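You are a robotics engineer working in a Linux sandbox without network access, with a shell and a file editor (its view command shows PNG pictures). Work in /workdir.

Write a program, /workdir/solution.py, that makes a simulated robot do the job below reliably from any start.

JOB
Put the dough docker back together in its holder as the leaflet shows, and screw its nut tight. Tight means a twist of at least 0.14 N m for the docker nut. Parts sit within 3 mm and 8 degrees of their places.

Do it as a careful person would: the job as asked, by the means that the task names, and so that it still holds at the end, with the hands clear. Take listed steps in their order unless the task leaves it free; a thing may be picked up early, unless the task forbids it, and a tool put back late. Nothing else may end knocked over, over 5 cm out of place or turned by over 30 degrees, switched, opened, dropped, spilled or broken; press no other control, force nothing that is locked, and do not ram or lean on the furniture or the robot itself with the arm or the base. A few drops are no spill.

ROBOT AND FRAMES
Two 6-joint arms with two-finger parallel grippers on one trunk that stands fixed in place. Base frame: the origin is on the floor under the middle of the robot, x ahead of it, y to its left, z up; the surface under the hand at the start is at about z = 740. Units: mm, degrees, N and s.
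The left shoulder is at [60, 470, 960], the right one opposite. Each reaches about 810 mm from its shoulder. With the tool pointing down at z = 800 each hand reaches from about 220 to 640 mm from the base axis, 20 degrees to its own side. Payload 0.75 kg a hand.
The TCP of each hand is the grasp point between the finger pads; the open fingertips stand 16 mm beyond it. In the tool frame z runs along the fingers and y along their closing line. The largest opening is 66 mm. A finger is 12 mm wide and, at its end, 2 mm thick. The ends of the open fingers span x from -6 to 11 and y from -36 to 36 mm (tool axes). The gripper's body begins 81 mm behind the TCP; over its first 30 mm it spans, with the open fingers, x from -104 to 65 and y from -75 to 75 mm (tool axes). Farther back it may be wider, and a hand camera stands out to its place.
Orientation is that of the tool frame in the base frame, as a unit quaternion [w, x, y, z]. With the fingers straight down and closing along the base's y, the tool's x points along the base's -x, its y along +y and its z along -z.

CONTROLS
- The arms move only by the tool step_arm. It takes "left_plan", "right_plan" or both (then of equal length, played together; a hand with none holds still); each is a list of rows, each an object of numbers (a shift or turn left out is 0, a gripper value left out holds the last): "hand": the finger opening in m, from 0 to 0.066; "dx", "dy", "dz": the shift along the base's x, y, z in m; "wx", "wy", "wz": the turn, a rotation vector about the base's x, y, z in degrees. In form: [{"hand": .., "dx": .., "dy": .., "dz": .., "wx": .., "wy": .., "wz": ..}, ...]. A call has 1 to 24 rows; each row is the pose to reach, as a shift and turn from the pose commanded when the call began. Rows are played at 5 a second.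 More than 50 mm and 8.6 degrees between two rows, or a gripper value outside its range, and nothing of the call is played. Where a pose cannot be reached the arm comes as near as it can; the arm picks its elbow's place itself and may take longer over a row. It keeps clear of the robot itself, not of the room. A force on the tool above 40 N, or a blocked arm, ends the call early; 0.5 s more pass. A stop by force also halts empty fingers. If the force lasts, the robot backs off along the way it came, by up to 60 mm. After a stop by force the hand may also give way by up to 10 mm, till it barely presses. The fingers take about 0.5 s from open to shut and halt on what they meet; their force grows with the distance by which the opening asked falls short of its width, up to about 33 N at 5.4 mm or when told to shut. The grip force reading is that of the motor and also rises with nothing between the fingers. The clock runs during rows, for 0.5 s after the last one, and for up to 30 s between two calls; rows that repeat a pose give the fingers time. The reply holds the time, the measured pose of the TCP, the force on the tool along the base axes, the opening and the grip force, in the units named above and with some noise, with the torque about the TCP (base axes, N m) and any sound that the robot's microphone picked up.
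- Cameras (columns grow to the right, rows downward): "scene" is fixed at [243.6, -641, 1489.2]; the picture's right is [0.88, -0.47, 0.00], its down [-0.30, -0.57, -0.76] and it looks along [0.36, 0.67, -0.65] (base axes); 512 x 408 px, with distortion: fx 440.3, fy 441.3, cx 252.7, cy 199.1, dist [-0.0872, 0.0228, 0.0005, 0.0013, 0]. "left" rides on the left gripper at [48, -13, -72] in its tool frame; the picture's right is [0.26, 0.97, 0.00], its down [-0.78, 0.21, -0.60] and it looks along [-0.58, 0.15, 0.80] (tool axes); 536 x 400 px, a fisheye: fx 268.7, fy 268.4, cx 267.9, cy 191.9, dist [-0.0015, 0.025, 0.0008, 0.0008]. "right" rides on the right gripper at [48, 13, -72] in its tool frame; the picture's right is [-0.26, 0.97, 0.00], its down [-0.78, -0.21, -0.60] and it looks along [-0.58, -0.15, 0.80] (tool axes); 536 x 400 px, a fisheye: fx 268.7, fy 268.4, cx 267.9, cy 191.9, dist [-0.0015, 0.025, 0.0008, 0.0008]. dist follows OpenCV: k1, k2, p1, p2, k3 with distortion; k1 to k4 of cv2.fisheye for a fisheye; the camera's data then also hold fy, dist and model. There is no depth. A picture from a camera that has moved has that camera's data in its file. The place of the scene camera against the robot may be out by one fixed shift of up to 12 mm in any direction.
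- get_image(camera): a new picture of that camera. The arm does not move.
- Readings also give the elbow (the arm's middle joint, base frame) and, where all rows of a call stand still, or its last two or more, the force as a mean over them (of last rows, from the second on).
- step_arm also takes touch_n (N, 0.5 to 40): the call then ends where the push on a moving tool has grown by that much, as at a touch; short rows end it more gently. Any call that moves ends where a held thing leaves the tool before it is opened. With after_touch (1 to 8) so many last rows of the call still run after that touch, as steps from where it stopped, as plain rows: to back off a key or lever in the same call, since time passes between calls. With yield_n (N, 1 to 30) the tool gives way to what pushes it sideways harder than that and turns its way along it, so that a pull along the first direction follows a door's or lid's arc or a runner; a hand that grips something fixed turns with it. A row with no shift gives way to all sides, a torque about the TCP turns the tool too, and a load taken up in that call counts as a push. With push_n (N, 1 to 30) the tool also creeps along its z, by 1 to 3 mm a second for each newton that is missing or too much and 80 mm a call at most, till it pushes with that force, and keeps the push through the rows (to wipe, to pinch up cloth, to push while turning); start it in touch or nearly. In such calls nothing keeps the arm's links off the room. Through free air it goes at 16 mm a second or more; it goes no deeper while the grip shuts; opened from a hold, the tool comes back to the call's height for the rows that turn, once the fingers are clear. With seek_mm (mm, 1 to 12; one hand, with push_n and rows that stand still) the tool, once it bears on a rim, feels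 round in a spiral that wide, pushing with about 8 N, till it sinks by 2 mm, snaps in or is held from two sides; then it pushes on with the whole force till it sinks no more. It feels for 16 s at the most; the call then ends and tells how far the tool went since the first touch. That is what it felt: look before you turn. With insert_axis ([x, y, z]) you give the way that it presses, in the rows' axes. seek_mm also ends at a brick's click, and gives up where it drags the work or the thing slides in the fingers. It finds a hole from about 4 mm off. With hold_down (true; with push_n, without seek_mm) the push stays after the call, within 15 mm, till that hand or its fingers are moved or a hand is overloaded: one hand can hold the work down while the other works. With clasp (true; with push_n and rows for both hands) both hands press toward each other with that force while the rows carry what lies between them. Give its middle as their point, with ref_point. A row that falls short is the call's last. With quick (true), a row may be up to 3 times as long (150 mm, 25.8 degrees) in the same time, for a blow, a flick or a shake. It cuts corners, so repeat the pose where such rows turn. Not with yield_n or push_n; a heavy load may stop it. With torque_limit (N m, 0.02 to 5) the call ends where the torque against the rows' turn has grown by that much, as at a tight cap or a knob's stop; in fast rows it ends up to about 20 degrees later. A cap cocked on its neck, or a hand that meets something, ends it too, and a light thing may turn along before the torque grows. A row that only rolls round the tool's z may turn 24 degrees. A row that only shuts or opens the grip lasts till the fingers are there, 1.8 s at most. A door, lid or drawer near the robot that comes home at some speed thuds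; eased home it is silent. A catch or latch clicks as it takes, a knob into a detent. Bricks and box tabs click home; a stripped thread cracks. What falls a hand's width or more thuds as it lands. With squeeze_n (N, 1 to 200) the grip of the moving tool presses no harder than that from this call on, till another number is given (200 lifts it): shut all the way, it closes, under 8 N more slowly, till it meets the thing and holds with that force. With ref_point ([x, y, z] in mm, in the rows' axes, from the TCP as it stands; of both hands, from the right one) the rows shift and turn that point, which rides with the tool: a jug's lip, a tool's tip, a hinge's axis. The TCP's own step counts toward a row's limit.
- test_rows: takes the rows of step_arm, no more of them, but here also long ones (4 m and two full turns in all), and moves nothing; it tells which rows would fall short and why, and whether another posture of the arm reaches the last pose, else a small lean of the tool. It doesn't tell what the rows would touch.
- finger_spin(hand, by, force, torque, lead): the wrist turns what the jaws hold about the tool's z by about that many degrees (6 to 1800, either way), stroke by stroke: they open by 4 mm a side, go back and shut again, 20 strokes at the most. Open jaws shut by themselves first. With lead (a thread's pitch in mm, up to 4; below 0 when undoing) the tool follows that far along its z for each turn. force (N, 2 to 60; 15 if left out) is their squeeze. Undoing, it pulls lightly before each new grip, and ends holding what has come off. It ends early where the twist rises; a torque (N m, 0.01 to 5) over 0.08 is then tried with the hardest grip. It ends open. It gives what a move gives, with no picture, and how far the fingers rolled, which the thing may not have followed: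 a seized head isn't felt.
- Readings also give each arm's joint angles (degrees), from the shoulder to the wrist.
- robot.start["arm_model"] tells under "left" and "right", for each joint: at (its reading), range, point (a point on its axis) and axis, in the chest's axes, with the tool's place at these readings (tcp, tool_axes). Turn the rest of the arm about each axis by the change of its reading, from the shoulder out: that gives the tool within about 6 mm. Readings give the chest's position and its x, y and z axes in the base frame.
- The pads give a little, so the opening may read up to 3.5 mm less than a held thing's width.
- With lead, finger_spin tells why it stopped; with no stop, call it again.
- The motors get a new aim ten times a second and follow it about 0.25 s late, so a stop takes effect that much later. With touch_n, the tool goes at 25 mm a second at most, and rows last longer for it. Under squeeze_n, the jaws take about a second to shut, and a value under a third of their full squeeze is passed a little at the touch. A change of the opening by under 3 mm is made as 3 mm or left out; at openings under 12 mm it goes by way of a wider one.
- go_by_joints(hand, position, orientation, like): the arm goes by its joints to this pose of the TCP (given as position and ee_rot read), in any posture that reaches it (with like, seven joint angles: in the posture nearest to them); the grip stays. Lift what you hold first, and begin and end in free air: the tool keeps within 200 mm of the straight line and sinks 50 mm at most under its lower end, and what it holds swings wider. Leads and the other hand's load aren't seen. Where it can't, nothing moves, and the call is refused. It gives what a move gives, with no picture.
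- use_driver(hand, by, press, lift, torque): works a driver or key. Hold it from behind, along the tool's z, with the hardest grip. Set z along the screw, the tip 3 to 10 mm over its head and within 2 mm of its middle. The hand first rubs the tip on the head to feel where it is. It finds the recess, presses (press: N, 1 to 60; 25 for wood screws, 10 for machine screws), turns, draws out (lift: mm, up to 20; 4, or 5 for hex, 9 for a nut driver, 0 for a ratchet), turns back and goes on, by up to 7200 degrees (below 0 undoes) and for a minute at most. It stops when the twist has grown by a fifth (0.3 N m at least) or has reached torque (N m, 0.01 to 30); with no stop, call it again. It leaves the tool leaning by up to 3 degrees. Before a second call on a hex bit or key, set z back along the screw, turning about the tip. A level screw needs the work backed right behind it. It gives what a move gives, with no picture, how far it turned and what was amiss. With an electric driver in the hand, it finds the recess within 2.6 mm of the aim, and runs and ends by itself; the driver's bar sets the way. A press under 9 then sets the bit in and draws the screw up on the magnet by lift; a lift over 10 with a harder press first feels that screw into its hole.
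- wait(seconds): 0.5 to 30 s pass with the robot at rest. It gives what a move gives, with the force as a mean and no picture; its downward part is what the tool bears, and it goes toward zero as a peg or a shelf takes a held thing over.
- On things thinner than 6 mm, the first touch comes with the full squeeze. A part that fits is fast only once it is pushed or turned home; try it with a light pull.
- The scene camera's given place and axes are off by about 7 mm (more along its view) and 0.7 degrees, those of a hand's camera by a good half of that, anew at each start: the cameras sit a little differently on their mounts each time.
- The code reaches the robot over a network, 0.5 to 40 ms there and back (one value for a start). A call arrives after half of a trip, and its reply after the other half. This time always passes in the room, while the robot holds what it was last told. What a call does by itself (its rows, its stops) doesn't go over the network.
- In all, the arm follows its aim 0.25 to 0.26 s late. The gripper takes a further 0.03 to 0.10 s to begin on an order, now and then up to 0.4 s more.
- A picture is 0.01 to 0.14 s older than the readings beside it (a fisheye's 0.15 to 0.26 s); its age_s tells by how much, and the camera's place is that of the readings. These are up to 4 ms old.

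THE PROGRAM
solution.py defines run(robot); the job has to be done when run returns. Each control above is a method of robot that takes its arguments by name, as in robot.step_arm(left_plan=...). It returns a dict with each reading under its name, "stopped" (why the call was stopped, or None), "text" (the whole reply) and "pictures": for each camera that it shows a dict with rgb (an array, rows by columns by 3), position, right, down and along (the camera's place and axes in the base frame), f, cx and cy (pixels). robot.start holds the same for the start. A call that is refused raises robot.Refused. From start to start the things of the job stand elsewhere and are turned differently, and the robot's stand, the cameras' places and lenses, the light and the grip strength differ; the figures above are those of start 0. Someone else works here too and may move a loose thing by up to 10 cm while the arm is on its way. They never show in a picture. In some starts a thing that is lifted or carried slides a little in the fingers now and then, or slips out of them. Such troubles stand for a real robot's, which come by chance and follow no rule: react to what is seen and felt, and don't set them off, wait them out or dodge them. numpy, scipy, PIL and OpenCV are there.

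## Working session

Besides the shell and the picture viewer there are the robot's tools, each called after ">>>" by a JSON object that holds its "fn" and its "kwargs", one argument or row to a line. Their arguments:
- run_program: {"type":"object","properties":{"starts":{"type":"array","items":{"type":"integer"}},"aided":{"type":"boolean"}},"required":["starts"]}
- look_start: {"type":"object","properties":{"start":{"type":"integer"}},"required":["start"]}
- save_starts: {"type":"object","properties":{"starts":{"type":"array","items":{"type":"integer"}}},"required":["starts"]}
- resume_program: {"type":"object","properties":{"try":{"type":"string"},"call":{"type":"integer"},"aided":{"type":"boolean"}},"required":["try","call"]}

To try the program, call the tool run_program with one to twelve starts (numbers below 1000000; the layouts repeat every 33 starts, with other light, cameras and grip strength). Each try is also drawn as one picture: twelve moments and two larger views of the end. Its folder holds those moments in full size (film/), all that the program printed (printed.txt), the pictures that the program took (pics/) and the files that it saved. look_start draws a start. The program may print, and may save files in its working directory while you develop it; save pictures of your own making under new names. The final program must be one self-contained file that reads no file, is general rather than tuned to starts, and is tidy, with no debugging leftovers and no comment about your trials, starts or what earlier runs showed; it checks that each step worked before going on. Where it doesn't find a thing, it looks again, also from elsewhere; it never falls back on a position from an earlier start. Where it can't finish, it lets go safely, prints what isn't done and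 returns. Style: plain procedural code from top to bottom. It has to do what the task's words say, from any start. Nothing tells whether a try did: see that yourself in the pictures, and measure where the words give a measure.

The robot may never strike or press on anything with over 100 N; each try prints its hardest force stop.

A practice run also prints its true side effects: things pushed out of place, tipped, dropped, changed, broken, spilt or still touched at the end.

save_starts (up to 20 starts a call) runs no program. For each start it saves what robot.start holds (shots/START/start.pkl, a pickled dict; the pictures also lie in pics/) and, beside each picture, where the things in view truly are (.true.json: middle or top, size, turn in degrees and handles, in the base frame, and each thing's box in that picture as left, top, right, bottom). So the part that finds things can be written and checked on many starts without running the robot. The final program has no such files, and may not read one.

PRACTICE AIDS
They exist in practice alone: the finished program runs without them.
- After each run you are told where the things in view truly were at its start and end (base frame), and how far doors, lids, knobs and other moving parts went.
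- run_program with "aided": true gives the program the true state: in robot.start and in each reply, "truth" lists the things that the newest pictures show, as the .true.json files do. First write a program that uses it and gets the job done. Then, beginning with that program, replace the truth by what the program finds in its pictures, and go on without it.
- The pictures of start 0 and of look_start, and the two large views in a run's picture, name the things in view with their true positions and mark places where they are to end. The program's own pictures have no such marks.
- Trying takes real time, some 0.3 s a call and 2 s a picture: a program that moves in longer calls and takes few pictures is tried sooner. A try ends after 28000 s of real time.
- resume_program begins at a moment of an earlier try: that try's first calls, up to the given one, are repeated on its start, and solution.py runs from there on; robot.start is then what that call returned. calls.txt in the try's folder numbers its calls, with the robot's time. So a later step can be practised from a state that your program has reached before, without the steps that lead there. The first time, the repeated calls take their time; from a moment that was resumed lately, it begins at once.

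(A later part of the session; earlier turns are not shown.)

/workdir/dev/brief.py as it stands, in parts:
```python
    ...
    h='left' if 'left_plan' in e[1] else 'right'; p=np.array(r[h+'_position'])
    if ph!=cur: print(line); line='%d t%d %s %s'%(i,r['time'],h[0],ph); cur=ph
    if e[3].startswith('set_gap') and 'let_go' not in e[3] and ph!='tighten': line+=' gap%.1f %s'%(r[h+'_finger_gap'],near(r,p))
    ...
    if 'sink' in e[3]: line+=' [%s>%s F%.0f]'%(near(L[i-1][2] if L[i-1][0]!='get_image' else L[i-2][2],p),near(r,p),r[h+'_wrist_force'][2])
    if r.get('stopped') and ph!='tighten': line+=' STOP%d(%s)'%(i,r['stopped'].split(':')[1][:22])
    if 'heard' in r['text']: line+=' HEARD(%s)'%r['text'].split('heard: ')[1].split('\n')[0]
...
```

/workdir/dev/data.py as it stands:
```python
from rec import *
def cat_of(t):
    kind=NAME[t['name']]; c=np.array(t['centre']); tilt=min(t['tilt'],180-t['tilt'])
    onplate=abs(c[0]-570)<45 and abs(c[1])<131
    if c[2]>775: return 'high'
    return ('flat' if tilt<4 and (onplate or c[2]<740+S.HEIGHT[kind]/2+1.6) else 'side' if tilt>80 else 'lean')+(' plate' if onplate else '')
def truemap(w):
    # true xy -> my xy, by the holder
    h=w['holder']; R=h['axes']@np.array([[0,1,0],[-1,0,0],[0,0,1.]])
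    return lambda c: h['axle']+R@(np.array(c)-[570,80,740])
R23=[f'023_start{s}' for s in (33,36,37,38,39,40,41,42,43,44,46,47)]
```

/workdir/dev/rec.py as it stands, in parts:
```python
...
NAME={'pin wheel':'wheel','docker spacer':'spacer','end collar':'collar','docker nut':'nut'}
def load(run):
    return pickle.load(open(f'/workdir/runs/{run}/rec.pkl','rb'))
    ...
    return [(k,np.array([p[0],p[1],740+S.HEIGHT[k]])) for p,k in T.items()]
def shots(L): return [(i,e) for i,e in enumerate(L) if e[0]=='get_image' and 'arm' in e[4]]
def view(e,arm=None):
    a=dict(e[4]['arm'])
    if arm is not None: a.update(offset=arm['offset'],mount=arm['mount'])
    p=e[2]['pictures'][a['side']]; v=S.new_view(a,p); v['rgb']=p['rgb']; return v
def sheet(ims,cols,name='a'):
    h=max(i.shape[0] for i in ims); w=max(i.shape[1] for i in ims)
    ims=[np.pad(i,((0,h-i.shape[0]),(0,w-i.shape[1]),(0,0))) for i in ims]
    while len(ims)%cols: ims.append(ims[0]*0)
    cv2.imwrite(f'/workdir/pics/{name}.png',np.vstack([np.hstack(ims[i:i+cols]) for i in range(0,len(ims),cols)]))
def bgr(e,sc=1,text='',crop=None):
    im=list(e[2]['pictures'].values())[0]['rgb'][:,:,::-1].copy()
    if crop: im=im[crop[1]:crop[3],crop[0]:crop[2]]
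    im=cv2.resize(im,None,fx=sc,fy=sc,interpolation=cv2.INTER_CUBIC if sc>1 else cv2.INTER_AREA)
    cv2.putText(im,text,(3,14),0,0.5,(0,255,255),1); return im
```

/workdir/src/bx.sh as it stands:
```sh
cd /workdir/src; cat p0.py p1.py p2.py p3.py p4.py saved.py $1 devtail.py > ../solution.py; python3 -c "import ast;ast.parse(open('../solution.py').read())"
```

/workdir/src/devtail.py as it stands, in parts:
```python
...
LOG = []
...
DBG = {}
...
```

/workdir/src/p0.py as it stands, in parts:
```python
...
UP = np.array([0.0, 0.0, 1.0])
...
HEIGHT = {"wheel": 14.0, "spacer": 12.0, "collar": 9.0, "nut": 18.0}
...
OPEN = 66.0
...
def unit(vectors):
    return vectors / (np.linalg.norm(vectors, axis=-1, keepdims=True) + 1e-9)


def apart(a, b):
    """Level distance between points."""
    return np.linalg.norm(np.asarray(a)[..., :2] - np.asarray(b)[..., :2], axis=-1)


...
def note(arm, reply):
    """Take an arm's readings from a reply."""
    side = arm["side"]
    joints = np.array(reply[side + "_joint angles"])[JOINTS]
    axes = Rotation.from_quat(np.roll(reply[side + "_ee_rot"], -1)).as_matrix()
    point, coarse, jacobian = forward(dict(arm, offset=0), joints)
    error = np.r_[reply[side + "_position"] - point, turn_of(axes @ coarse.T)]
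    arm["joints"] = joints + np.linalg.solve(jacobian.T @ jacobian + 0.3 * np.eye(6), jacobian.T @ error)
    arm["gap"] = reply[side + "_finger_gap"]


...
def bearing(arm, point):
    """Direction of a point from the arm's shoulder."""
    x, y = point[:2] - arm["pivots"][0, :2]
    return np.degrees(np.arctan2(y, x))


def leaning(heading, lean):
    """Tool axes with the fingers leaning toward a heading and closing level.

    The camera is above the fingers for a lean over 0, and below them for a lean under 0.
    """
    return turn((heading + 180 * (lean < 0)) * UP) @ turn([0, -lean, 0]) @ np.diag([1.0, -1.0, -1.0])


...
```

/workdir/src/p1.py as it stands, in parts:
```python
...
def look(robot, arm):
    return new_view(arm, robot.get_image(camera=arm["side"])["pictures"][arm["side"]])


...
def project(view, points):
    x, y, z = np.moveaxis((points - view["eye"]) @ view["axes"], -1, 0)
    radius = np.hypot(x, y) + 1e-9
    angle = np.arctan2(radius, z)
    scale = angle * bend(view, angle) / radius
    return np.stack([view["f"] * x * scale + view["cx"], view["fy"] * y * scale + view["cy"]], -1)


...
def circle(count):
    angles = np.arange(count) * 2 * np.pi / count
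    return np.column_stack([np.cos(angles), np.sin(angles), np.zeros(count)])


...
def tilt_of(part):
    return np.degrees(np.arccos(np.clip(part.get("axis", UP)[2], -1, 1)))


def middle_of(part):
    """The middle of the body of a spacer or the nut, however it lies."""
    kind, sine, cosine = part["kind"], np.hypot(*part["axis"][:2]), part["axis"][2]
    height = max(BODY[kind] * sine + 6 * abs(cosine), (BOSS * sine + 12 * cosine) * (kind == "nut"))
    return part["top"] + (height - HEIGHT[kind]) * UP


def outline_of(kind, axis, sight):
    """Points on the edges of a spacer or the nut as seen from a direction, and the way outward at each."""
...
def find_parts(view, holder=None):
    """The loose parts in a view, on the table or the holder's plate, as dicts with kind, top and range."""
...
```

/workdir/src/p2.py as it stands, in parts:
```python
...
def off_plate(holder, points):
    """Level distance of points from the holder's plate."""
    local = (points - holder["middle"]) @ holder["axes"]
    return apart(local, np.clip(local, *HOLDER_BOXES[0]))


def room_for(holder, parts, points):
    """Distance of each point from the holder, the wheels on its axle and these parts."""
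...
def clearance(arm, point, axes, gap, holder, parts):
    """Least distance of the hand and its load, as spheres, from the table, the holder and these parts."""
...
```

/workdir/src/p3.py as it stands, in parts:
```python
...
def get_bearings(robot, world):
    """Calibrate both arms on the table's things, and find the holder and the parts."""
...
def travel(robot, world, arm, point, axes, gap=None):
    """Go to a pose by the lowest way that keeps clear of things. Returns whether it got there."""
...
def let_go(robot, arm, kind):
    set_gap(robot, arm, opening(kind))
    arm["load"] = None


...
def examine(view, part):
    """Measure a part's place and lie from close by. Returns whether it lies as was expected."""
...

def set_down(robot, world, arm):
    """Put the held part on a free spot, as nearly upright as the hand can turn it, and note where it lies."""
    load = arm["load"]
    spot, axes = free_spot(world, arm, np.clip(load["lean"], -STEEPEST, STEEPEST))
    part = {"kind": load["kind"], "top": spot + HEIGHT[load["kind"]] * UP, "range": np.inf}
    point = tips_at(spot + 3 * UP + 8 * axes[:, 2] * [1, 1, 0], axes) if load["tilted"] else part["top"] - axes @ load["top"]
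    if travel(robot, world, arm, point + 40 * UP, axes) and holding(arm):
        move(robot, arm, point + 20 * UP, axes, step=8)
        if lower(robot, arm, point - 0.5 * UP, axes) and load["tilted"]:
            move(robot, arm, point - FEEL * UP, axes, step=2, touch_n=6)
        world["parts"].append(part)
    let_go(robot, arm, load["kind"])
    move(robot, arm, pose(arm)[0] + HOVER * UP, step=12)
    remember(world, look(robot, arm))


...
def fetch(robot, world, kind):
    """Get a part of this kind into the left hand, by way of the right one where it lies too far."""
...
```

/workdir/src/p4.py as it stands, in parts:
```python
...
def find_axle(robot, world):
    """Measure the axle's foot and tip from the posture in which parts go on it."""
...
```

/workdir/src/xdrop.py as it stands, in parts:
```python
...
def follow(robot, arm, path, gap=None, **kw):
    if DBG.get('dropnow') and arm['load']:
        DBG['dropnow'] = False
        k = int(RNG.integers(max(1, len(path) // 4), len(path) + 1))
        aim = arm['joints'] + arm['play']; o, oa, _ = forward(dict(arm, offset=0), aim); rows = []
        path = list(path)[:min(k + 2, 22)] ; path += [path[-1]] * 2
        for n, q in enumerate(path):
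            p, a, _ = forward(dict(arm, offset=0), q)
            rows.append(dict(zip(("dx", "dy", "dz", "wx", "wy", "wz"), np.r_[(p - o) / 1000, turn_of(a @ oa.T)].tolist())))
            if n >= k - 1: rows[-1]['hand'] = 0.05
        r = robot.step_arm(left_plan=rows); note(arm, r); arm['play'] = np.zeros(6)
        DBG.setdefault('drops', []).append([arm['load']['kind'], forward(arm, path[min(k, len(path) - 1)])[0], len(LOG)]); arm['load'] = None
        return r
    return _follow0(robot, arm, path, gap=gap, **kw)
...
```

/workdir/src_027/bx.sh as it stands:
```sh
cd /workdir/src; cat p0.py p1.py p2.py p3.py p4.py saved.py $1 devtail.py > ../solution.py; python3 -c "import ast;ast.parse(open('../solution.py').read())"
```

```bash
cd /workdir && cat > src/xright.py <<'E'
# dev: parts are let fall tilted, and fetched again
RNG = np.random.default_rng()
_remember0 = remember
def remember(world, view):
    _remember0(world, view)
    for p in world['parts']:
        if p.get('orig') and p['kind'] == 'spacer': p['kind'] = 'collar'
def assemble(robot, world):
    if not get_bearings(robot, world) or not find_axle(robot, world): return 'x'
    arm = world['arms']['left']
    kind = ('nut', 'spacer')[int(abs(robot.start['left_position'][0]) * 10) % 2]
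    DBG['cases'] = []
    if not fetch(robot, world, kind): return 'first'
    for p in world['parts']:
        p['orig'] = True
        if p['kind'] == 'spacer': p['kind'] = 'collar'
    while max(e[2].get('time', 0) for e in LOG) < 480:
        for _ in range(200):
            spot = np.array([RNG.uniform(420, 560), RNG.uniform(0, 260), 760.0])
            if room_for(world['holder'], world['parts'], spot[None])[0] < 40 or off_plate(world['holder'], spot) < 25: continue
            axes = leaning(bearing(arm, spot) + RNG.uniform(-60, 60), -RNG.uniform(45, 62))
            point = spot + RNG.uniform(25, 70) * UP
            if clearance(arm, point, axes, 50, world['holder'], world['parts']) > 10 and travel(robot, world, arm, point, axes): break
        let_go(robot, arm, kind)
        travel(robot, world, arm, [420, 170, 950], leaning(-20, 28), gap=OPEN); remember(world, look(robot, arm))
        DBG['cases'].append([kind, len(LOG), LOG[-1][2]['truth'], spot])
        ok = fetch(robot, world, kind)
        look(robot, arm)
        DBG['cases'][-1] += [ok, len(LOG), LOG[-1][2]['truth']]
        if not ok: return 'lost'
E
sh src/bx.sh xright.py
```

```text
(no output)
```

>>> {"fn": "run_program", "kwargs": {
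  "starts": [33,34,35,36,37,38,39,40],
  "aided": true
}}

```text
start 33: the program ran to its end; ended at 529 s after 312 calls; force stops 0; side effects: none; picture: runs/028_start33/film.png
truly, at the start (base frame, mm): pin wheel middle [366.0, 165.0, 747.0], turned -92.0 degrees; docker spacer middle [481.0, -79.0, 746.0], turned -116.0 degrees; pin wheel middle [455.0, 217.0, 747.0], turned -82.0 degrees; docker spacer middle [428.0, -136.0, 746.0], turned -67.0 degrees; pin wheel middle [549.0, 232.0, 747.0], turned -68.0 degrees; docker spacer middle [490.0, -133.0, 746.0], turned -85.0 degrees; pin wheel middle [645.0, 244.0, 747.0], turned -49.0 degrees; docker spacer middle [416.0, -190.0, 746.0], turned -70.0 degrees; pin wheel middle [679.0, 387.0, 747.0], turned -16.0 degrees; end collar middle [635.0, -178.0, 744.0], turned -83.0 degrees; docker nut middle [518.0, -279.0, 749.0], turned -98.0 degrees; docker frame middle [570.0, -18.0, 836.0], turned -90.0 degrees
truly, at the end (base frame, mm): pin wheel middle [366.0, 165.0, 747.0], turned -92.0 degrees; docker spacer middle [481.0, -79.0, 746.0], turned -116.0 degrees; pin wheel middle [455.0, 217.0, 747.0], turned -82.0 degrees; docker spacer middle [428.0, -136.0, 746.0], turned -67.0 degrees; pin wheel middle [549.0, 232.0, 747.0], turned -68.0 degrees; docker spacer middle [490.0, -133.0, 746.0], turned -85.0 degrees; pin wheel middle [645.0, 244.0, 747.0], turned -49.0 degrees; docker spacer middle [416.0, -190.0, 746.0], turned -70.0 degrees; pin wheel middle [679.0, 387.0, 747.0], turned -16.0 degrees; end collar middle [635.0, -178.0, 744.0], turned -83.0 degrees; docker nut middle [419.0, 22.0, 749.0], turned -166.0 degrees; docker frame middle [570.0, -18.0, 836.0], turned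 -90.0 degrees
The docker is assembled and its nut is tight.

start 34: the program ran to its end; ended at 425 s after 237 calls; force stops 0; side effects: none; picture: runs/028_start34/film.png
truly, at the start (base frame, mm): pin wheel middle [436.0, 218.0, 747.0], turned -81.0 degrees; docker spacer middle [442.0, -67.0, 746.0], turned -66.0 degrees; pin wheel middle [374.0, 322.0, 747.0], turned -63.0 degrees; docker spacer middle [487.0, -44.0, 746.0], turned -56.0 degrees; pin wheel middle [557.0, 259.0, 747.0], turned -61.0 degrees; docker spacer middle [435.0, -188.0, 746.0], turned -114.0 degrees; pin wheel middle [644.0, 243.0, 747.0], turned -44.0 degrees; docker spacer middle [673.0, -109.0, 746.0], turned -70.0 degrees; pin wheel middle [589.0, 405.0, 747.0], turned -46.0 degrees; end collar middle [663.0, -153.0, 744.0], turned -103.0 degrees; docker nut middle [602.0, -297.0, 749.0], turned -111.0 degrees; docker frame middle [570.0, -18.0, 836.0], turned -90.0 degrees
truly, at the end (base frame, mm): pin wheel middle [436.0, 218.0, 747.0], turned -81.0 degrees; docker spacer middle [442.0, -67.0, 746.0], turned -66.0 degrees; pin wheel middle [374.0, 322.0, 747.0], turned -63.0 degrees; docker spacer middle [487.0, -44.0, 746.0], turned -56.0 degrees; pin wheel middle [557.0, 259.0, 747.0], turned -61.0 degrees; docker spacer middle [435.0, -188.0, 746.0], turned -114.0 degrees; pin wheel middle [644.0, 243.0, 747.0], turned -44.0 degrees; docker spacer middle [673.0, -109.0, 746.0], turned -70.0 degrees; pin wheel middle [589.0, 405.0, 747.0], turned -46.0 degrees; end collar middle [663.0, -153.0, 744.0], turned -103.0 degrees; docker nut middle [464.0, 82.0, 751.0], turned 109.0 degrees; docker frame middle [570.0, -18.0, 836.0], turned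 -90.0 degrees; leaflet middle [845.0, 104.0, 873.0], turned -80.0 degrees
Not done: lost

start 35: the program ran to its end; ended at 547 s after 293 calls; force stops 0; side effects: none; picture: runs/028_start35/film.png
truly, at the start (base frame, mm): pin wheel middle [371.0, 203.0, 747.0], turned -121.0 degrees; docker spacer middle [479.0, 40.0, 746.0], turned -90.0 degrees; pin wheel middle [422.0, 340.0, 747.0], turned -98.0 degrees; docker spacer middle [395.0, -85.0, 746.0], turned -115.0 degrees; pin wheel middle [548.0, 234.0, 747.0], turned -84.0 degrees; docker spacer middle [487.0, -137.0, 746.0], turned -104.0 degrees; pin wheel middle [687.0, 231.0, 747.0], turned -67.0 degrees; docker spacer middle [633.0, -271.0, 746.0], turned -75.0 degrees; pin wheel middle [589.0, 332.0, 747.0], turned 3.0 degrees; end collar middle [686.0, -126.0, 744.0], turned -125.0 degrees; docker nut middle [457.0, -284.0, 749.0], turned -77.0 degrees; docker frame middle [570.0, -18.0, 836.0], turned -90.0 degrees
truly, at the end (base frame, mm): pin wheel middle [371.0, 203.0, 747.0], turned -121.0 degrees; docker spacer middle [479.0, 40.0, 746.0], turned -90.0 degrees; pin wheel middle [422.0, 340.0, 747.0], turned -98.0 degrees; docker spacer middle [395.0, -85.0, 746.0], turned -115.0 degrees; pin wheel middle [548.0, 234.0, 747.0], turned -84.0 degrees; docker spacer middle [487.0, -137.0, 746.0], turned -104.0 degrees; pin wheel middle [687.0, 231.0, 747.0], turned -67.0 degrees; docker spacer middle [633.0, -271.0, 746.0], turned -75.0 degrees; pin wheel middle [589.0, 332.0, 747.0], turned 3.0 degrees; end collar middle [686.0, -126.0, 744.0], turned -125.0 degrees; docker nut middle [413.0, 16.0, 752.0], turned 104.0 degrees; docker frame middle [570.0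, -18.0, 836.0], turned -90.0 degrees
Not done: lost

start 36: the program ran to its end; ended at 456 s after 276 calls; force stops 0; side effects: none; picture: runs/028_start36/film.png
truly, at the start (base frame, mm): pin wheel middle [444.0, 196.0, 747.0], turned -112.0 degrees; docker spacer middle [442.0, 11.0, 746.0], turned -102.0 degrees; pin wheel middle [355.0, 263.0, 747.0], turned -74.0 degrees; docker spacer middle [434.0, -35.0, 746.0], turned -58.0 degrees; pin wheel middle [568.0, 276.0, 747.0], turned -90.0 degrees; docker spacer middle [377.0, -103.0, 746.0], turned -83.0 degrees; pin wheel middle [583.0, 199.0, 747.0], turned -52.0 degrees; docker spacer middle [425.0, -131.0, 746.0], turned -75.0 degrees; pin wheel middle [649.0, 377.0, 747.0], turned -48.0 degrees; end collar middle [619.0, -181.0, 744.0], turned -116.0 degrees; docker nut middle [566.0, -341.0, 749.0], turned -104.0 degrees; docker frame middle [570.0, -18.0, 836.0], turned -90.0 degrees
truly, at the end (base frame, mm): pin wheel middle [445.0, 200.0, 747.0], turned -114.0 degrees; docker spacer middle [442.0, 11.0, 746.0], turned -102.0 degrees; pin wheel middle [355.0, 263.0, 747.0], turned -74.0 degrees; docker spacer middle [434.0, -35.0, 746.0], turned -58.0 degrees; pin wheel middle [568.0, 276.0, 747.0], turned -90.0 degrees; docker spacer middle [377.0, -103.0, 746.0], turned -83.0 degrees; pin wheel middle [583.0, 199.0, 747.0], turned -52.0 degrees; docker spacer middle [425.0, -131.0, 746.0], turned -75.0 degrees; pin wheel middle [649.0, 377.0, 747.0], turned -48.0 degrees; end collar middle [619.0, -181.0, 744.0], turned -116.0 degrees; docker nut middle [429.0, 172.0, 752.0], turned 103.0 degrees; docker frame middle [570.0, -18.0, 836.0], turned -90.0 degrees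; leaflet middle [847.0, 86.0, 873.0], turned -104.0 degrees
Not done: lost

start 37: the program ran to its end; ended at 448 s after 260 calls; force stops 0; side effects: none; picture: runs/028_start37/film.png
truly, at the start (base frame, mm): pin wheel middle [451.0, 160.0, 747.0], turned -119.0 degrees; docker spacer middle [470.0, 36.0, 746.0], turned -59.0 degrees; pin wheel middle [461.0, 336.0, 747.0], turned -95.0 degrees; docker spacer middle [457.0, -166.0, 746.0], turned -100.0 degrees; pin wheel middle [559.0, 249.0, 747.0], turned -71.0 degrees; docker spacer middle [396.0, -145.0, 746.0], turned -70.0 degrees; pin wheel middle [647.0, 193.0, 747.0], turned -53.0 degrees; docker spacer middle [593.0, -239.0, 746.0], turned -113.0 degrees; pin wheel middle [685.0, 361.0, 747.0], turned -59.0 degrees; end collar middle [582.0, -179.0, 744.0], turned -91.0 degrees; docker nut middle [376.0, -233.0, 749.0], turned -101.0 degrees; docker frame middle [570.0, -18.0, 836.0], turned -90.0 degrees
truly, at the end (base frame, mm): pin wheel middle [451.0, 160.0, 747.0], turned -119.0 degrees; docker spacer middle [470.0, 36.0, 746.0], turned -59.0 degrees; pin wheel middle [461.0, 336.0, 747.0], turned -95.0 degrees; docker spacer middle [457.0, -166.0, 746.0], turned -100.0 degrees; pin wheel middle [559.0, 249.0, 747.0], turned -71.0 degrees; docker spacer middle [396.0, -145.0, 746.0], turned -70.0 degrees; pin wheel middle [647.0, 193.0, 747.0], turned -53.0 degrees; docker spacer middle [593.0, -239.0, 746.0], turned -113.0 degrees; pin wheel middle [685.0, 361.0, 747.0], turned -59.0 degrees; end collar middle [582.0, -179.0, 744.0], turned -91.0 degrees; docker nut middle [394.0, 267.0, 749.0], turned -97.0 degrees; docker frame middle [570.0, -18.0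, 836.0], turned -90.0 degrees
Not done: lost

start 38: the program crashed; ended at 120 s after 70 calls; force stops 0; side effects: none; picture: runs/028_start38/film.png
truly, at the start (base frame, mm): pin wheel middle [379.0, 169.0, 747.0], turned -94.0 degrees; docker spacer middle [425.0, -61.0, 746.0], turned -94.0 degrees; pin wheel middle [426.0, 303.0, 747.0], turned -107.0 degrees; docker spacer middle [487.0, -90.0, 746.0], turned -84.0 degrees; pin wheel middle [525.0, 273.0, 747.0], turned -76.0 degrees; docker spacer middle [509.0, -270.0, 746.0], turned -99.0 degrees; pin wheel middle [620.0, 206.0, 747.0], turned -57.0 degrees; docker spacer middle [626.0, -199.0, 746.0], turned -97.0 degrees; pin wheel middle [555.0, 364.0, 747.0], turned 5.0 degrees; end collar middle [707.0, -217.0, 744.0], turned -103.0 degrees; docker nut middle [398.0, -285.0, 749.0], turned -110.0 degrees; docker frame middle [570.0, -18.0, 836.0], turned -90.0 degrees
truly, at the end (base frame, mm): pin wheel middle [379.0, 169.0, 747.0], turned -94.0 degrees; docker spacer middle [425.0, -61.0, 746.0], turned -94.0 degrees; pin wheel middle [426.0, 303.0, 747.0], turned -107.0 degrees; docker spacer middle [487.0, -90.0, 746.0], turned -84.0 degrees; pin wheel middle [525.0, 273.0, 747.0], turned -76.0 degrees; docker spacer middle [509.0, -270.0, 746.0], turned -99.0 degrees; pin wheel middle [620.0, 206.0, 747.0], turned -57.0 degrees; docker spacer middle [626.0, -199.0, 746.0], turned -97.0 degrees; pin wheel middle [555.0, 364.0, 747.0], turned 5.0 degrees; end collar middle [707.0, -217.0, 744.0], turned -103.0 degrees; docker nut middle [448.0, 71.0, 749.0], turned 48.0 degrees; docker frame middle [570.0, -18.0, 836.0], turned -90.0 degrees; leaflet middle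 [838.0, 140.0, 873.0], turned -77.0 degrees
Traceback (most recent call last):
  File "solution.py", line 1234, in run
    try: _run(_Rec(robot))
         ~~~~^^^^^^^^^^^^^
  File "solution.py", line 1163, in run
    undone = assemble(robot, world)
  File "solution.py", line 1194, in assemble
    travel(robot, world, arm, [420, 170, 950], leaning(-20, 28), gap=OPEN); remember(world, look(robot, arm))
    ~~~~~~^^^^^^^^^^^^^^^^^^^^^^^^^^^^^^^^^^^^^^^^^^^^^^^^^^^^^^^^^^^^^^^^
  File "solution.py", line 797, in travel
    return best_margin > -12 and not follow(robot, arm, best, gap=gap)["stopped"]
                                     ~~~~~~^^^^^^^^^^^^^^^^^^^^^^^^^^^
  File "solution.py", line 1227, in follow
    before = arm['joints'].copy(); r = _follow(robot, arm, path, **kw)
                                       ~~~~~~~^^^^^^^^^^^^^^^^^^^^^^^^
  File "solution.py", line 187, in follow
    reply = robot.step_arm(**{arm["side"] + "_plan": rows}, **options)
  File "solution.py", line 1213, in g
    r = f(**kw); LOG.append((name, kw, r, '<'.join(names), {})); return r
Refused: row 1 steps farther than a row can; nothing moved

start 39: the program ran to its end; ended at 496 s after 267 calls; force stops 0; side effects: none; picture: runs/028_start39/film.png
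truly, at the start (base frame, mm): pin wheel middle [431.0, 187.0, 747.0], turned -71.0 degrees; docker spacer middle [533.0, -182.0, 746.0], turned -96.0 degrees; pin wheel middle [463.0, 286.0, 747.0], turned -39.0 degrees; docker spacer middle [443.0, -97.0, 746.0], turned -55.0 degrees; pin wheel middle [558.0, 223.0, 747.0], turned -69.0 degrees; docker spacer middle [417.0, -196.0, 746.0], turned -88.0 degrees; pin wheel middle [652.0, 258.0, 747.0], turned -36.0 degrees; docker spacer middle [489.0, -194.0, 746.0], turned -72.0 degrees; pin wheel middle [694.0, 379.0, 747.0], turned 4.0 degrees; end collar middle [671.0, -201.0, 744.0], turned -117.0 degrees; docker nut middle [624.0, -320.0, 749.0], turned -58.0 degrees; docker frame middle [570.0, -18.0, 836.0], turned -90.0 degrees
truly, at the end (base frame, mm): pin wheel middle [431.0, 187.0, 747.0], turned -71.0 degrees; docker spacer middle [533.0, -182.0, 746.0], turned -96.0 degrees; pin wheel middle [463.0, 286.0, 747.0], turned -39.0 degrees; docker spacer middle [415.0, 18.0, 746.0], turned 54.0 degrees; pin wheel middle [558.0, 223.0, 747.0], turned -69.0 degrees; docker spacer middle [417.0, -196.0, 746.0], turned -88.0 degrees; pin wheel middle [652.0, 258.0, 747.0], turned -36.0 degrees; docker spacer middle [489.0, -194.0, 746.0], turned -72.0 degrees; pin wheel middle [694.0, 379.0, 747.0], turned 4.0 degrees; end collar middle [671.0, -201.0, 744.0], turned -117.0 degrees; docker nut middle [624.0, -320.0, 749.0], turned -58.0 degrees; docker frame middle [570.0, -18.0, 836.0], turned -90.0 degrees; leaflet middle [832.0, 70.0, 873.0], turned -87.0 degrees
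The docker is assembled and its nut is tight.

start 40: the program ran to its end; ended at 537 s after 281 calls; force stops 0; side effects: none; picture: runs/028_start40/film.png
truly, at the start (base frame, mm): pin wheel middle [396.0, 86.0, 747.0], turned -105.0 degrees; docker spacer middle [445.0, -54.0, 746.0], turned -66.0 degrees; pin wheel middle [442.0, 227.0, 747.0], turned -83.0 degrees; docker spacer middle [530.0, -166.0, 746.0], turned -117.0 degrees; pin wheel middle [551.0, 229.0, 747.0], turned -87.0 degrees; docker spacer middle [356.0, -111.0, 746.0], turned -59.0 degrees; pin wheel middle [674.0, 224.0, 747.0], turned -41.0 degrees; docker spacer middle [460.0, -133.0, 746.0], turned -55.0 degrees; pin wheel middle [550.0, 362.0, 747.0], turned -6.0 degrees; end collar middle [714.0, -196.0, 744.0], turned -67.0 degrees; docker nut middle [605.0, -332.0, 749.0], turned -86.0 degrees; docker frame middle [570.0, -18.0, 836.0], turned -90.0 degrees
truly, at the end (base frame, mm): pin wheel middle [396.0, 86.0, 747.0], turned -105.0 degrees; docker spacer middle [445.0, -54.0, 746.0], turned -66.0 degrees; pin wheel middle [442.0, 227.0, 747.0], turned -83.0 degrees; docker spacer middle [530.0, -166.0, 746.0], turned -117.0 degrees; pin wheel middle [551.0, 229.0, 747.0], turned -87.0 degrees; docker spacer middle [356.0, -111.0, 746.0], turned -59.0 degrees; pin wheel middle [674.0, 224.0, 747.0], turned -41.0 degrees; docker spacer middle [460.0, -133.0, 746.0], turned -55.0 degrees; pin wheel middle [550.0, 362.0, 747.0], turned -6.0 degrees; end collar middle [714.0, -196.0, 744.0], turned -67.0 degrees; docker nut middle [372.0, -11.0, 751.0], turned -147.0 degrees; docker frame middle [570.0, -18.0, 836.0], turned -90.0 degrees
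Not done: lost
```

```bash
cd /workdir && cat > dev/right.py <<'E'
from rec import *
def phase(w):
    for k in('set_down','drag','pick','search','park','find_axle','get_bearings','fetch'):
        if k in w.split('<'): return k
    return 'test'
for run in sys.argv[1:]:
    st,L,D=load(run); sh=[k for k,e in shots(L)]
    if not D.get('cases'): continue
    kind=D['cases'][0][0]; print('==',run,kind,[c[4] if len(c)>4 else None for c in D['cases']])
    first={tuple(t['centre']) for e in L[:30] for t in e[2].get('truth',[])}
    def state(r):
        c=[t for t in r.get('truth',[]) if NAME.get(t['name'])==kind and (kind=='nut' or tuple(t['centre']) not in first)]
        return ' '.join('(%d,%d,%d)t%d y%d'%(*t['centre'],t['tilt'],t['yaw']) for t in c)
    cur=None; line=''; last=''
    for i,e in list(enumerate(L))[D['cases'][0][1]-1:]:
        ph=phase(e[3]); r=e[2]
        if ph in('park','fetch'): continue
        if e[0]=='get_image':
            if ph!='search': line+=' P%d'%sh.index(i)
        else:
            h='left' if 'left_plan' in e[1] else 'right'
            if ph!=cur or (ph=='pick' and 'travel' in e[3] and phase(L[i-1][3])!='pick'): print(line); line='%d t%d %s %s'%(i,r['time'],h[0],ph); cur=ph
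            if e[3].startswith('set_gap'):
                A=S.Rotation.from_quat(np.roll(r[h+'_ee_rot'],-1)).as_matrix()
                line+=(' rel' if 'let_go' in e[3] else ' gap%.1f'%r[h+'_finger_gap'])+'[h%d l%d]'%(np.degrees(np.arctan2(A[1,2],A[0,2])),np.sign(A[2,0])*np.degrees(np.arccos(-A[2,2])))
            if r.get('stopped') and 'feel' not in e[3]: line+=' STOP%d(%s)'%(i,r['stopped'].split(':')[1][:22])
        s=state(r)
        if s and s!=last and (e[0]=='get_image' or e[3].startswith('set_gap')): line+=' '+s; last=s
    print(line)
E
python3 dev/right.py 028_start33 028_start34 028_start35 028_start36
```

```text
== 028_start33 nut [True, True, True, True]
 P20 (451,38,754)t90 y26
71 t129 l pick P21
75 t136 l pick P23 P24 gap26.4[h-59 l-40] (451,38,754)t90 y27
87 t158 l set_down STOP92( the force on the tool) rel[h-25 l42] (421,22,749)t0 y-68 P25
96 t173 l pick P26 P27 gap26.4[h-20 l26] (421,22,749)t1 y-68 P28 (420,22,793)t1 y-68
107 t191 l test rel[h14 l-50] (455,124,754)t90 y104 P29
113 t209 r search
135 t238 l pick P41
139 t245 l pick P43
144 t252 l pick P45 P46 gap26.2[h8 l-41] (455,124,754)t90 y103
156 t272 l set_down STOP161( the force on the tool) rel[h-25 l42] (417,20,749)t0 y-69 P47
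165 t289 l pick P48 P49 gap26.4[h-19 l26] (417,19,749)t0 y-69 P50 (417,19,792)t1 y-69
176 t307 l test rel[h-77 l-50] (436,91,754)t90 y15 P51
182 t320 l pick P52
186 t326 l pick P54
191 t331 l pick P56 P57 gap26.2[h-76 l-33] (433,91,754)t90 y15
202 t350 l set_down STOP209( the force on the tool) rel[h-25 l42] (418,22,749)t0 y-73 P58
213 t367 l pick P59 P60 gap26.8[h-19 l26] (419,23,749)t2 y-73 P61 (419,23,793)t2 y-73
225 t386 l test rel[h4 l-48] (440,59,749)t180 y54 P62
231 t403 l pick P63
235 t409 l pick P65 P66 gap26.4[h-47 l-36] (440,59,749)t180 y55
248 t432 l set_down rel[h-26 l44] (427,16,754)t90 y-116 P67
259 t452 l pick P68
263 t459 l pick P70
268 t465 l pick P72 P73 gap26.8[h-14 l-9]
280 t483 l set_down rel[h-52 l-41] (419,38,749)t0 y-161 P74
286 t495 l pick P75
291 t500 l pick P77 P78 gap26.6[h-19 l26] (419,38,749)t0 y-160 P79 (419,39,792)t1 y-160
304 t516 l set_down rel[h-24 l26] (419,22,749)t0 y-166 P80
== 028_start34 nut [True, False]
 P20 (412,110,749)t180 y68
70 t132 l pick P21
74 t140 l pick P23 P24 gap26.6[h-45 l-41]
86 t162 l set_down rel[h-26 l42] (422,7,754)t90 y-118 P25
96 t182 l pick P26
100 t188 l pick P28
113 t211 r pick P33 P34 gap26.9[h-20 l-25] (422,9,754)t90 y-115
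122 t227 r set_down STOP127( the force on the tool) rel[h53 l-40] (423,21,754)t90 y-44 P35
132 t247 l pick P36
141 t260 r pick P40 P41 gap26.9[h46 l-8] (423,21,754)t90 y-42
156 t282 r set_down STOP161( the force on the tool) rel[h52 l-40] (410,3,749)t0 y-58 P42
166 t303 l pick P43 P44 gap26.9[h-21 l25] (410,5,749)t1 y-59 P45 (410,3,797)t1 y-59
178 t322 l test rel[h-23 l-44] (464,82,751)t42 y111 P46
184 t338 l pick P47
198 t356 l drag P54
202 t364 r pick P56
207 t378 r drag P58
218 t403 l pick P60 (464,82,751)t42 y109
232 t421 l drag P67 P69
== 028_start35 nut [True, True, False]
 P20 (439,206,749)t180 y44
72 t134 l pick P21
76 t141 l pick P23 P24 gap26.6[h-8 l-33] (438,206,749)t180 y44
87 t161 l set_down rel[h-32 l42] (407,14,754)t90 y-119 P25
98 t182 l pick P26
102 t189 l pick P28 P29 gap26.8[h-30 l-12]
115 t211 l set_down STOP121( the force on the tool) rel[h-53 l-43] (391,33,749)t0 y-94 P30
125 t231 l pick P31
130 t236 l pick P33 P34 gap26.6[h-26 l27] P35 (393,34,795)t1 y-94
141 t255 l test rel[h-91 l-54] (422,121,749)t0 y11 P36
147 t267 l pick P37 P38 gap27.0[h-18 l27] (424,122,750)t1 y11 P39 (421,123,793)t1 y10
160 t288 l test rel[h5 l-57] (417,187,749)t180 y-17 P40
166 t305 l pick P41
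170 t312 l pick P43 P44 gap27.2[h-18 l-11] (417,188,749)t180 y-17
182 t333 l set_down rel[h-31 l41] (428,3,749)t180 y146 P45
192 t352 l pick P46
196 t359 l pick P48 P49 gap26.8[h-45 l-40] (430,5,749)t180 y147
212 t387 l set_down STOP223( the force on the tool) rel[h-31 l42] (420,8,754)t90 y61 P50
227 t412 l pick P51
231 t418 l pick P53
236 t425 l pick P55
242 t440 r pick P57
247 t452 l pick P59
254 t471 r pick P61 P62
261 t484 l pick P64
268 t503 r pick P66 P67
275 t517 l pick P69
280 t534 l drag P71 P75 (413,16,752)t47 y104
== 028_start36 nut [True, False]
 P25 (499,106,754)t90 y103
97 t174 l pick P26
101 t181 l pick P28 P29 gap26.4[h14 l-13] (499,106,754)t90 y102
113 t203 l set_down rel[h-56 l-40] (354,56,751)t42 y-5 P30
118 t214 l pick P31 P32
125 t225 l pick P34
130 t234 l pick P36
135 t244 l pick P38
140 t249 l pick P40 P41 gap26.8[h-26 l-12] (354,56,752)t43 y-4
150 t264 l set_down STOP158( the force on the tool) rel[h-61 l-43] (357,-22,749)t0 y-36 P42
162 t287 l pick P43 P44 gap26.8[h-29 l28] P45 (357,-21,793)t1 y-35
175 t308 l test rel[h-87 l-48] (429,172,752)t49 y103 P46
181 t323 l pick P47
186 t331 r search P92
```

```bash
cd /workdir && python3 dev/right.py 028_start37 028_start39 028_start40
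```

```text
== 028_start37 nut [True, False]
 P20 (444,238,752)t44 y151
74 t136 r search
96 t165 l pick P32
100 t172 l pick P34
105 t179 l pick P36 P37 gap26.5[h31 l-10] (445,240,752)t46 y152
115 t195 l set_down rel[h-54 l-41] (384,58,749)t180 y-49 P38
121 t209 l pick P39
126 t214 l pick P41
130 t221 l pick P43 P44 gap26.5[h-52 l-40] (381,55,749)t180 y-49
146 t250 l set_down STOP152( the force on the tool) rel[h-29 l42] (401,1,754)t90 y-120 P45
156 t269 l pick P46
160 t276 l pick P48
169 t295 r pick P51 P52 gap24.8[h-32 l-11] (399,0,757)t90 y-125
180 t313 r set_down STOP185( the force on the tool) rel[h55 l-40] (387,0,749)t0 y51 P53
190 t333 l pick P54 P55 gap26.5[h-23 l25] P56 (389,-1,791)t0 y50
202 t352 l test rel[h-25 l-58] (491,198,749)t180 y-101 P57
208 t371 l pick P58
222 t386 l drag P65
229 t402 l pick P67 (481,218,749)t180 y-102
245 t419 l drag P75 P77 (438,242,749)t180 y-96 P79 (394,267,749)t180 y-97
== 028_start39 spacer [True, True, True, True, True, True, True, True, True, True, True]
 P17 (466,115,751)t90 y98
49 t94 l pick P18
53 t101 l pick P20 P21 gap20.6[h9 l-41] (466,116,751)t90 y99
65 t124 l set_down STOP70( the force on the tool) rel[h-25 l42] (417,16,746)t0 y-42 P22
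74 t141 l pick P23 P24 gap20.6[h-19 l26] (418,15,747)t0 y-42 P25 (417,15,792)t0 y-42
86 t160 l test rel[h-28 l-57] (399,76,746)t0 y125 P26
92 t177 l pick P27 P28 gap21.0[h-17 l26] (398,75,746)t0 y125 P29 (398,77,790)t0 y125
103 t195 l test rel[h-33 l-53] (398,67,746)t180 y179 P30
109 t210 l pick P31 P32 gap20.6[h-17 l26] (397,66,746)t180 y179 P33 (398,65,792)t180 y178
120 t227 l test rel[h-19 l-45] (422,126,746)t0 y140 P34
126 t242 l pick P35 P36 gap21.0[h20 l26] (422,125,746)t0 y140 P37 (423,125,792)t0 y140
137 t259 l test rel[h-83 l-44] (459,101,746)t180 y156 P38
142 t270 l pick P39 P40 gap20.6[h-9 l25] (459,105,747)t179 y153 P41 (458,100,793)t179 y153
153 t287 l test rel[h-47 l-42] (437,64,746)t180 y-64 P42
159 t301 l pick P43 P44 gap20.6[h-14 l26] (437,62,746)t180 y-64 P45 (436,63,791)t179 y-64
172 t321 l test rel[h-3 l-60] (357,126,746)t0 y43 P46
178 t337 l pick P47 P48 gap21.0[h-16 l26] (358,127,746)t0 y43 P49 (359,126,794)t0 y43
189 t355 l test rel[h-77 l-48] (461,100,746)t180 y-140 P50
195 t367 l pick P51 P52 gap20.6[h-10 l26] (462,100,746)t180 y-140 P53 (461,101,792)t180 y-141
206 t385 l test STOP207( the held thing left t) rel[h-84 l-51] (479,16,746)t0 y36 P54
213 t403 l pick P55 P56 gap20.6[h-14 l25] (478,16,746)t0 y36 P57 (478,17,792)t0 y36
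225 t422 l test rel[h-77 l-47] (456,38,746)t180 y-123 P58
231 t435 l pick P59 P60 gap20.6[h-14 l25] (457,39,747)t179 y-122 P61 (457,38,793)t179 y-122
242 t453 l test rel[h-51 l-44] (459,123,746)t0 y54 P62
248 t469 l pick P63 P64 gap20.6[h-24 l25] (460,123,746)t0 y54 P65 (459,123,792)t1 y54
259 t483 l set_down rel[h-24 l26] (415,18,746)t0 y54 P66
== 028_start40 nut [True, True, False]
 P33 (508,79,751)t42 y-171
99 t169 l pick P34
103 t183 l drag P36
112 t204 l pick P38 (498,82,749)t0 y-178 P39 gap26.9[h-1 l26] (499,84,749)t1 y-177 P40 (499,83,796)t1 y-177
127 t231 l test rel[h5 l-45] (451,19,749)t0 y8 P41
133 t248 l pick P42 P43 gap26.9[h-17 l25] (453,22,749)t0 y8 P44 (450,19,795)t0 y7
144 t266 l test rel[h-68 l-56] (457,150,749)t180 y-94 P45
150 t280 l pick P46
154 t287 l pick P48 P49 gap26.2[h-50 l-33] (459,151,749)t180 y-94
168 t311 l set_down rel[h-30 l42] (384,-11,754)t90 y58 P50
178 t329 l pick P51
182 t336 l pick P53 P54 gap27.6[h-13 l-10] (384,-14,754)t90 y59
193 t354 l set_down rel[h-59 l-41] (361,27,754)t90 y16 P55
199 t366 l pick P56
204 t371 l pick P58
209 t381 r pick P60
214 t393 l pick P62 P63 gap25.9[h-73 l-9] (361,28,754)t90 y18
224 t412 l set_down rel[h-31 l42] (372,-11,751)t42 y-147 P64
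233 t427 l pick P65
237 t434 l pick P67
244 t452 r pick P69
249 t464 l pick P71
256 t482 r pick P73
261 t494 l pick P75
268 t511 r pick P77
273 t524 l pick P79 P81
```

```bash
cd /workdir && cat > dev/lie.py <<'E'
from data import *
ims=[]
for spec in sys.argv[1:]:
    run,ks=spec.split(':'); st,L,D=load(run); w=D['world']; m=truemap(w); sh=shots(L); kind=D['cases'][0][0]
    first={tuple(t['centre']) for e in L[:30] for t in e[2].get('truth',[])}
    for k in map(int,ks.split(',')):
        e=sh[k][1]; v=view(e); T=[t for t in e[2]['truth'] if NAME.get(t['name'])==kind and (kind=='nut' or tuple(t['centre']) not in first)]
        if not T: ims.append(cv2.resize(bgr(e,1,str(k)),(230,230))); continue
        t=T[0]; c=m(t['centre']); P=[p for p in S.find_parts(v,w['holder']) if S.apart(p['top'],c)<25]
        part=P[0] if P else dict(kind=kind,top=np.r_[c[:2],740+S.HEIGHT[kind]]); pk=part['kind']; part['kind']=kind
        S.examine(v,part); r=np.linalg.norm(c-v['eye']); h=int(36*268/r); cpx=S.project(v,c)
        im=cv2.resize(cv2.getRectSubPix(v['rgb'][:,:,::-1].copy(),(2*h,2*h),tuple(cpx.tolist())),(230,230),interpolation=cv2.INTER_CUBIC)
        pts,_=S.outline_of(kind,part['axis'],S.unit(v['eye']-part['top'])); px=(S.project(v,S.middle_of(part)+pts)-cpx+h)*230/(2*h)
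        for p in px: cv2.circle(im,tuple(np.round(p).astype(int).tolist()),1,(0,0,255),-1)
        cv2.putText(im,'%s P%d t%d y%d > %d h%d %s'%(run[-2:],k,t['tilt'],t['yaw'],S.tilt_of(part),np.degrees(np.arctan2(part['axis'][1],part['axis'][0])),pk[0] if P else '-'),(2,12),0,.42,(0,255,255),1); ims.append(im)
sheet(ims,7)
E
python3 dev/lie.py 028_start34:26,28,36,47,56,60 028_start35:51,53,55,57,59,61,62 028_start36:31,32,34,36,38,47 028_start37:32,34,36,37,58,67 028_start40:56,58,60,62,65,67,69,71,73,75
```

```text
(no output)
```

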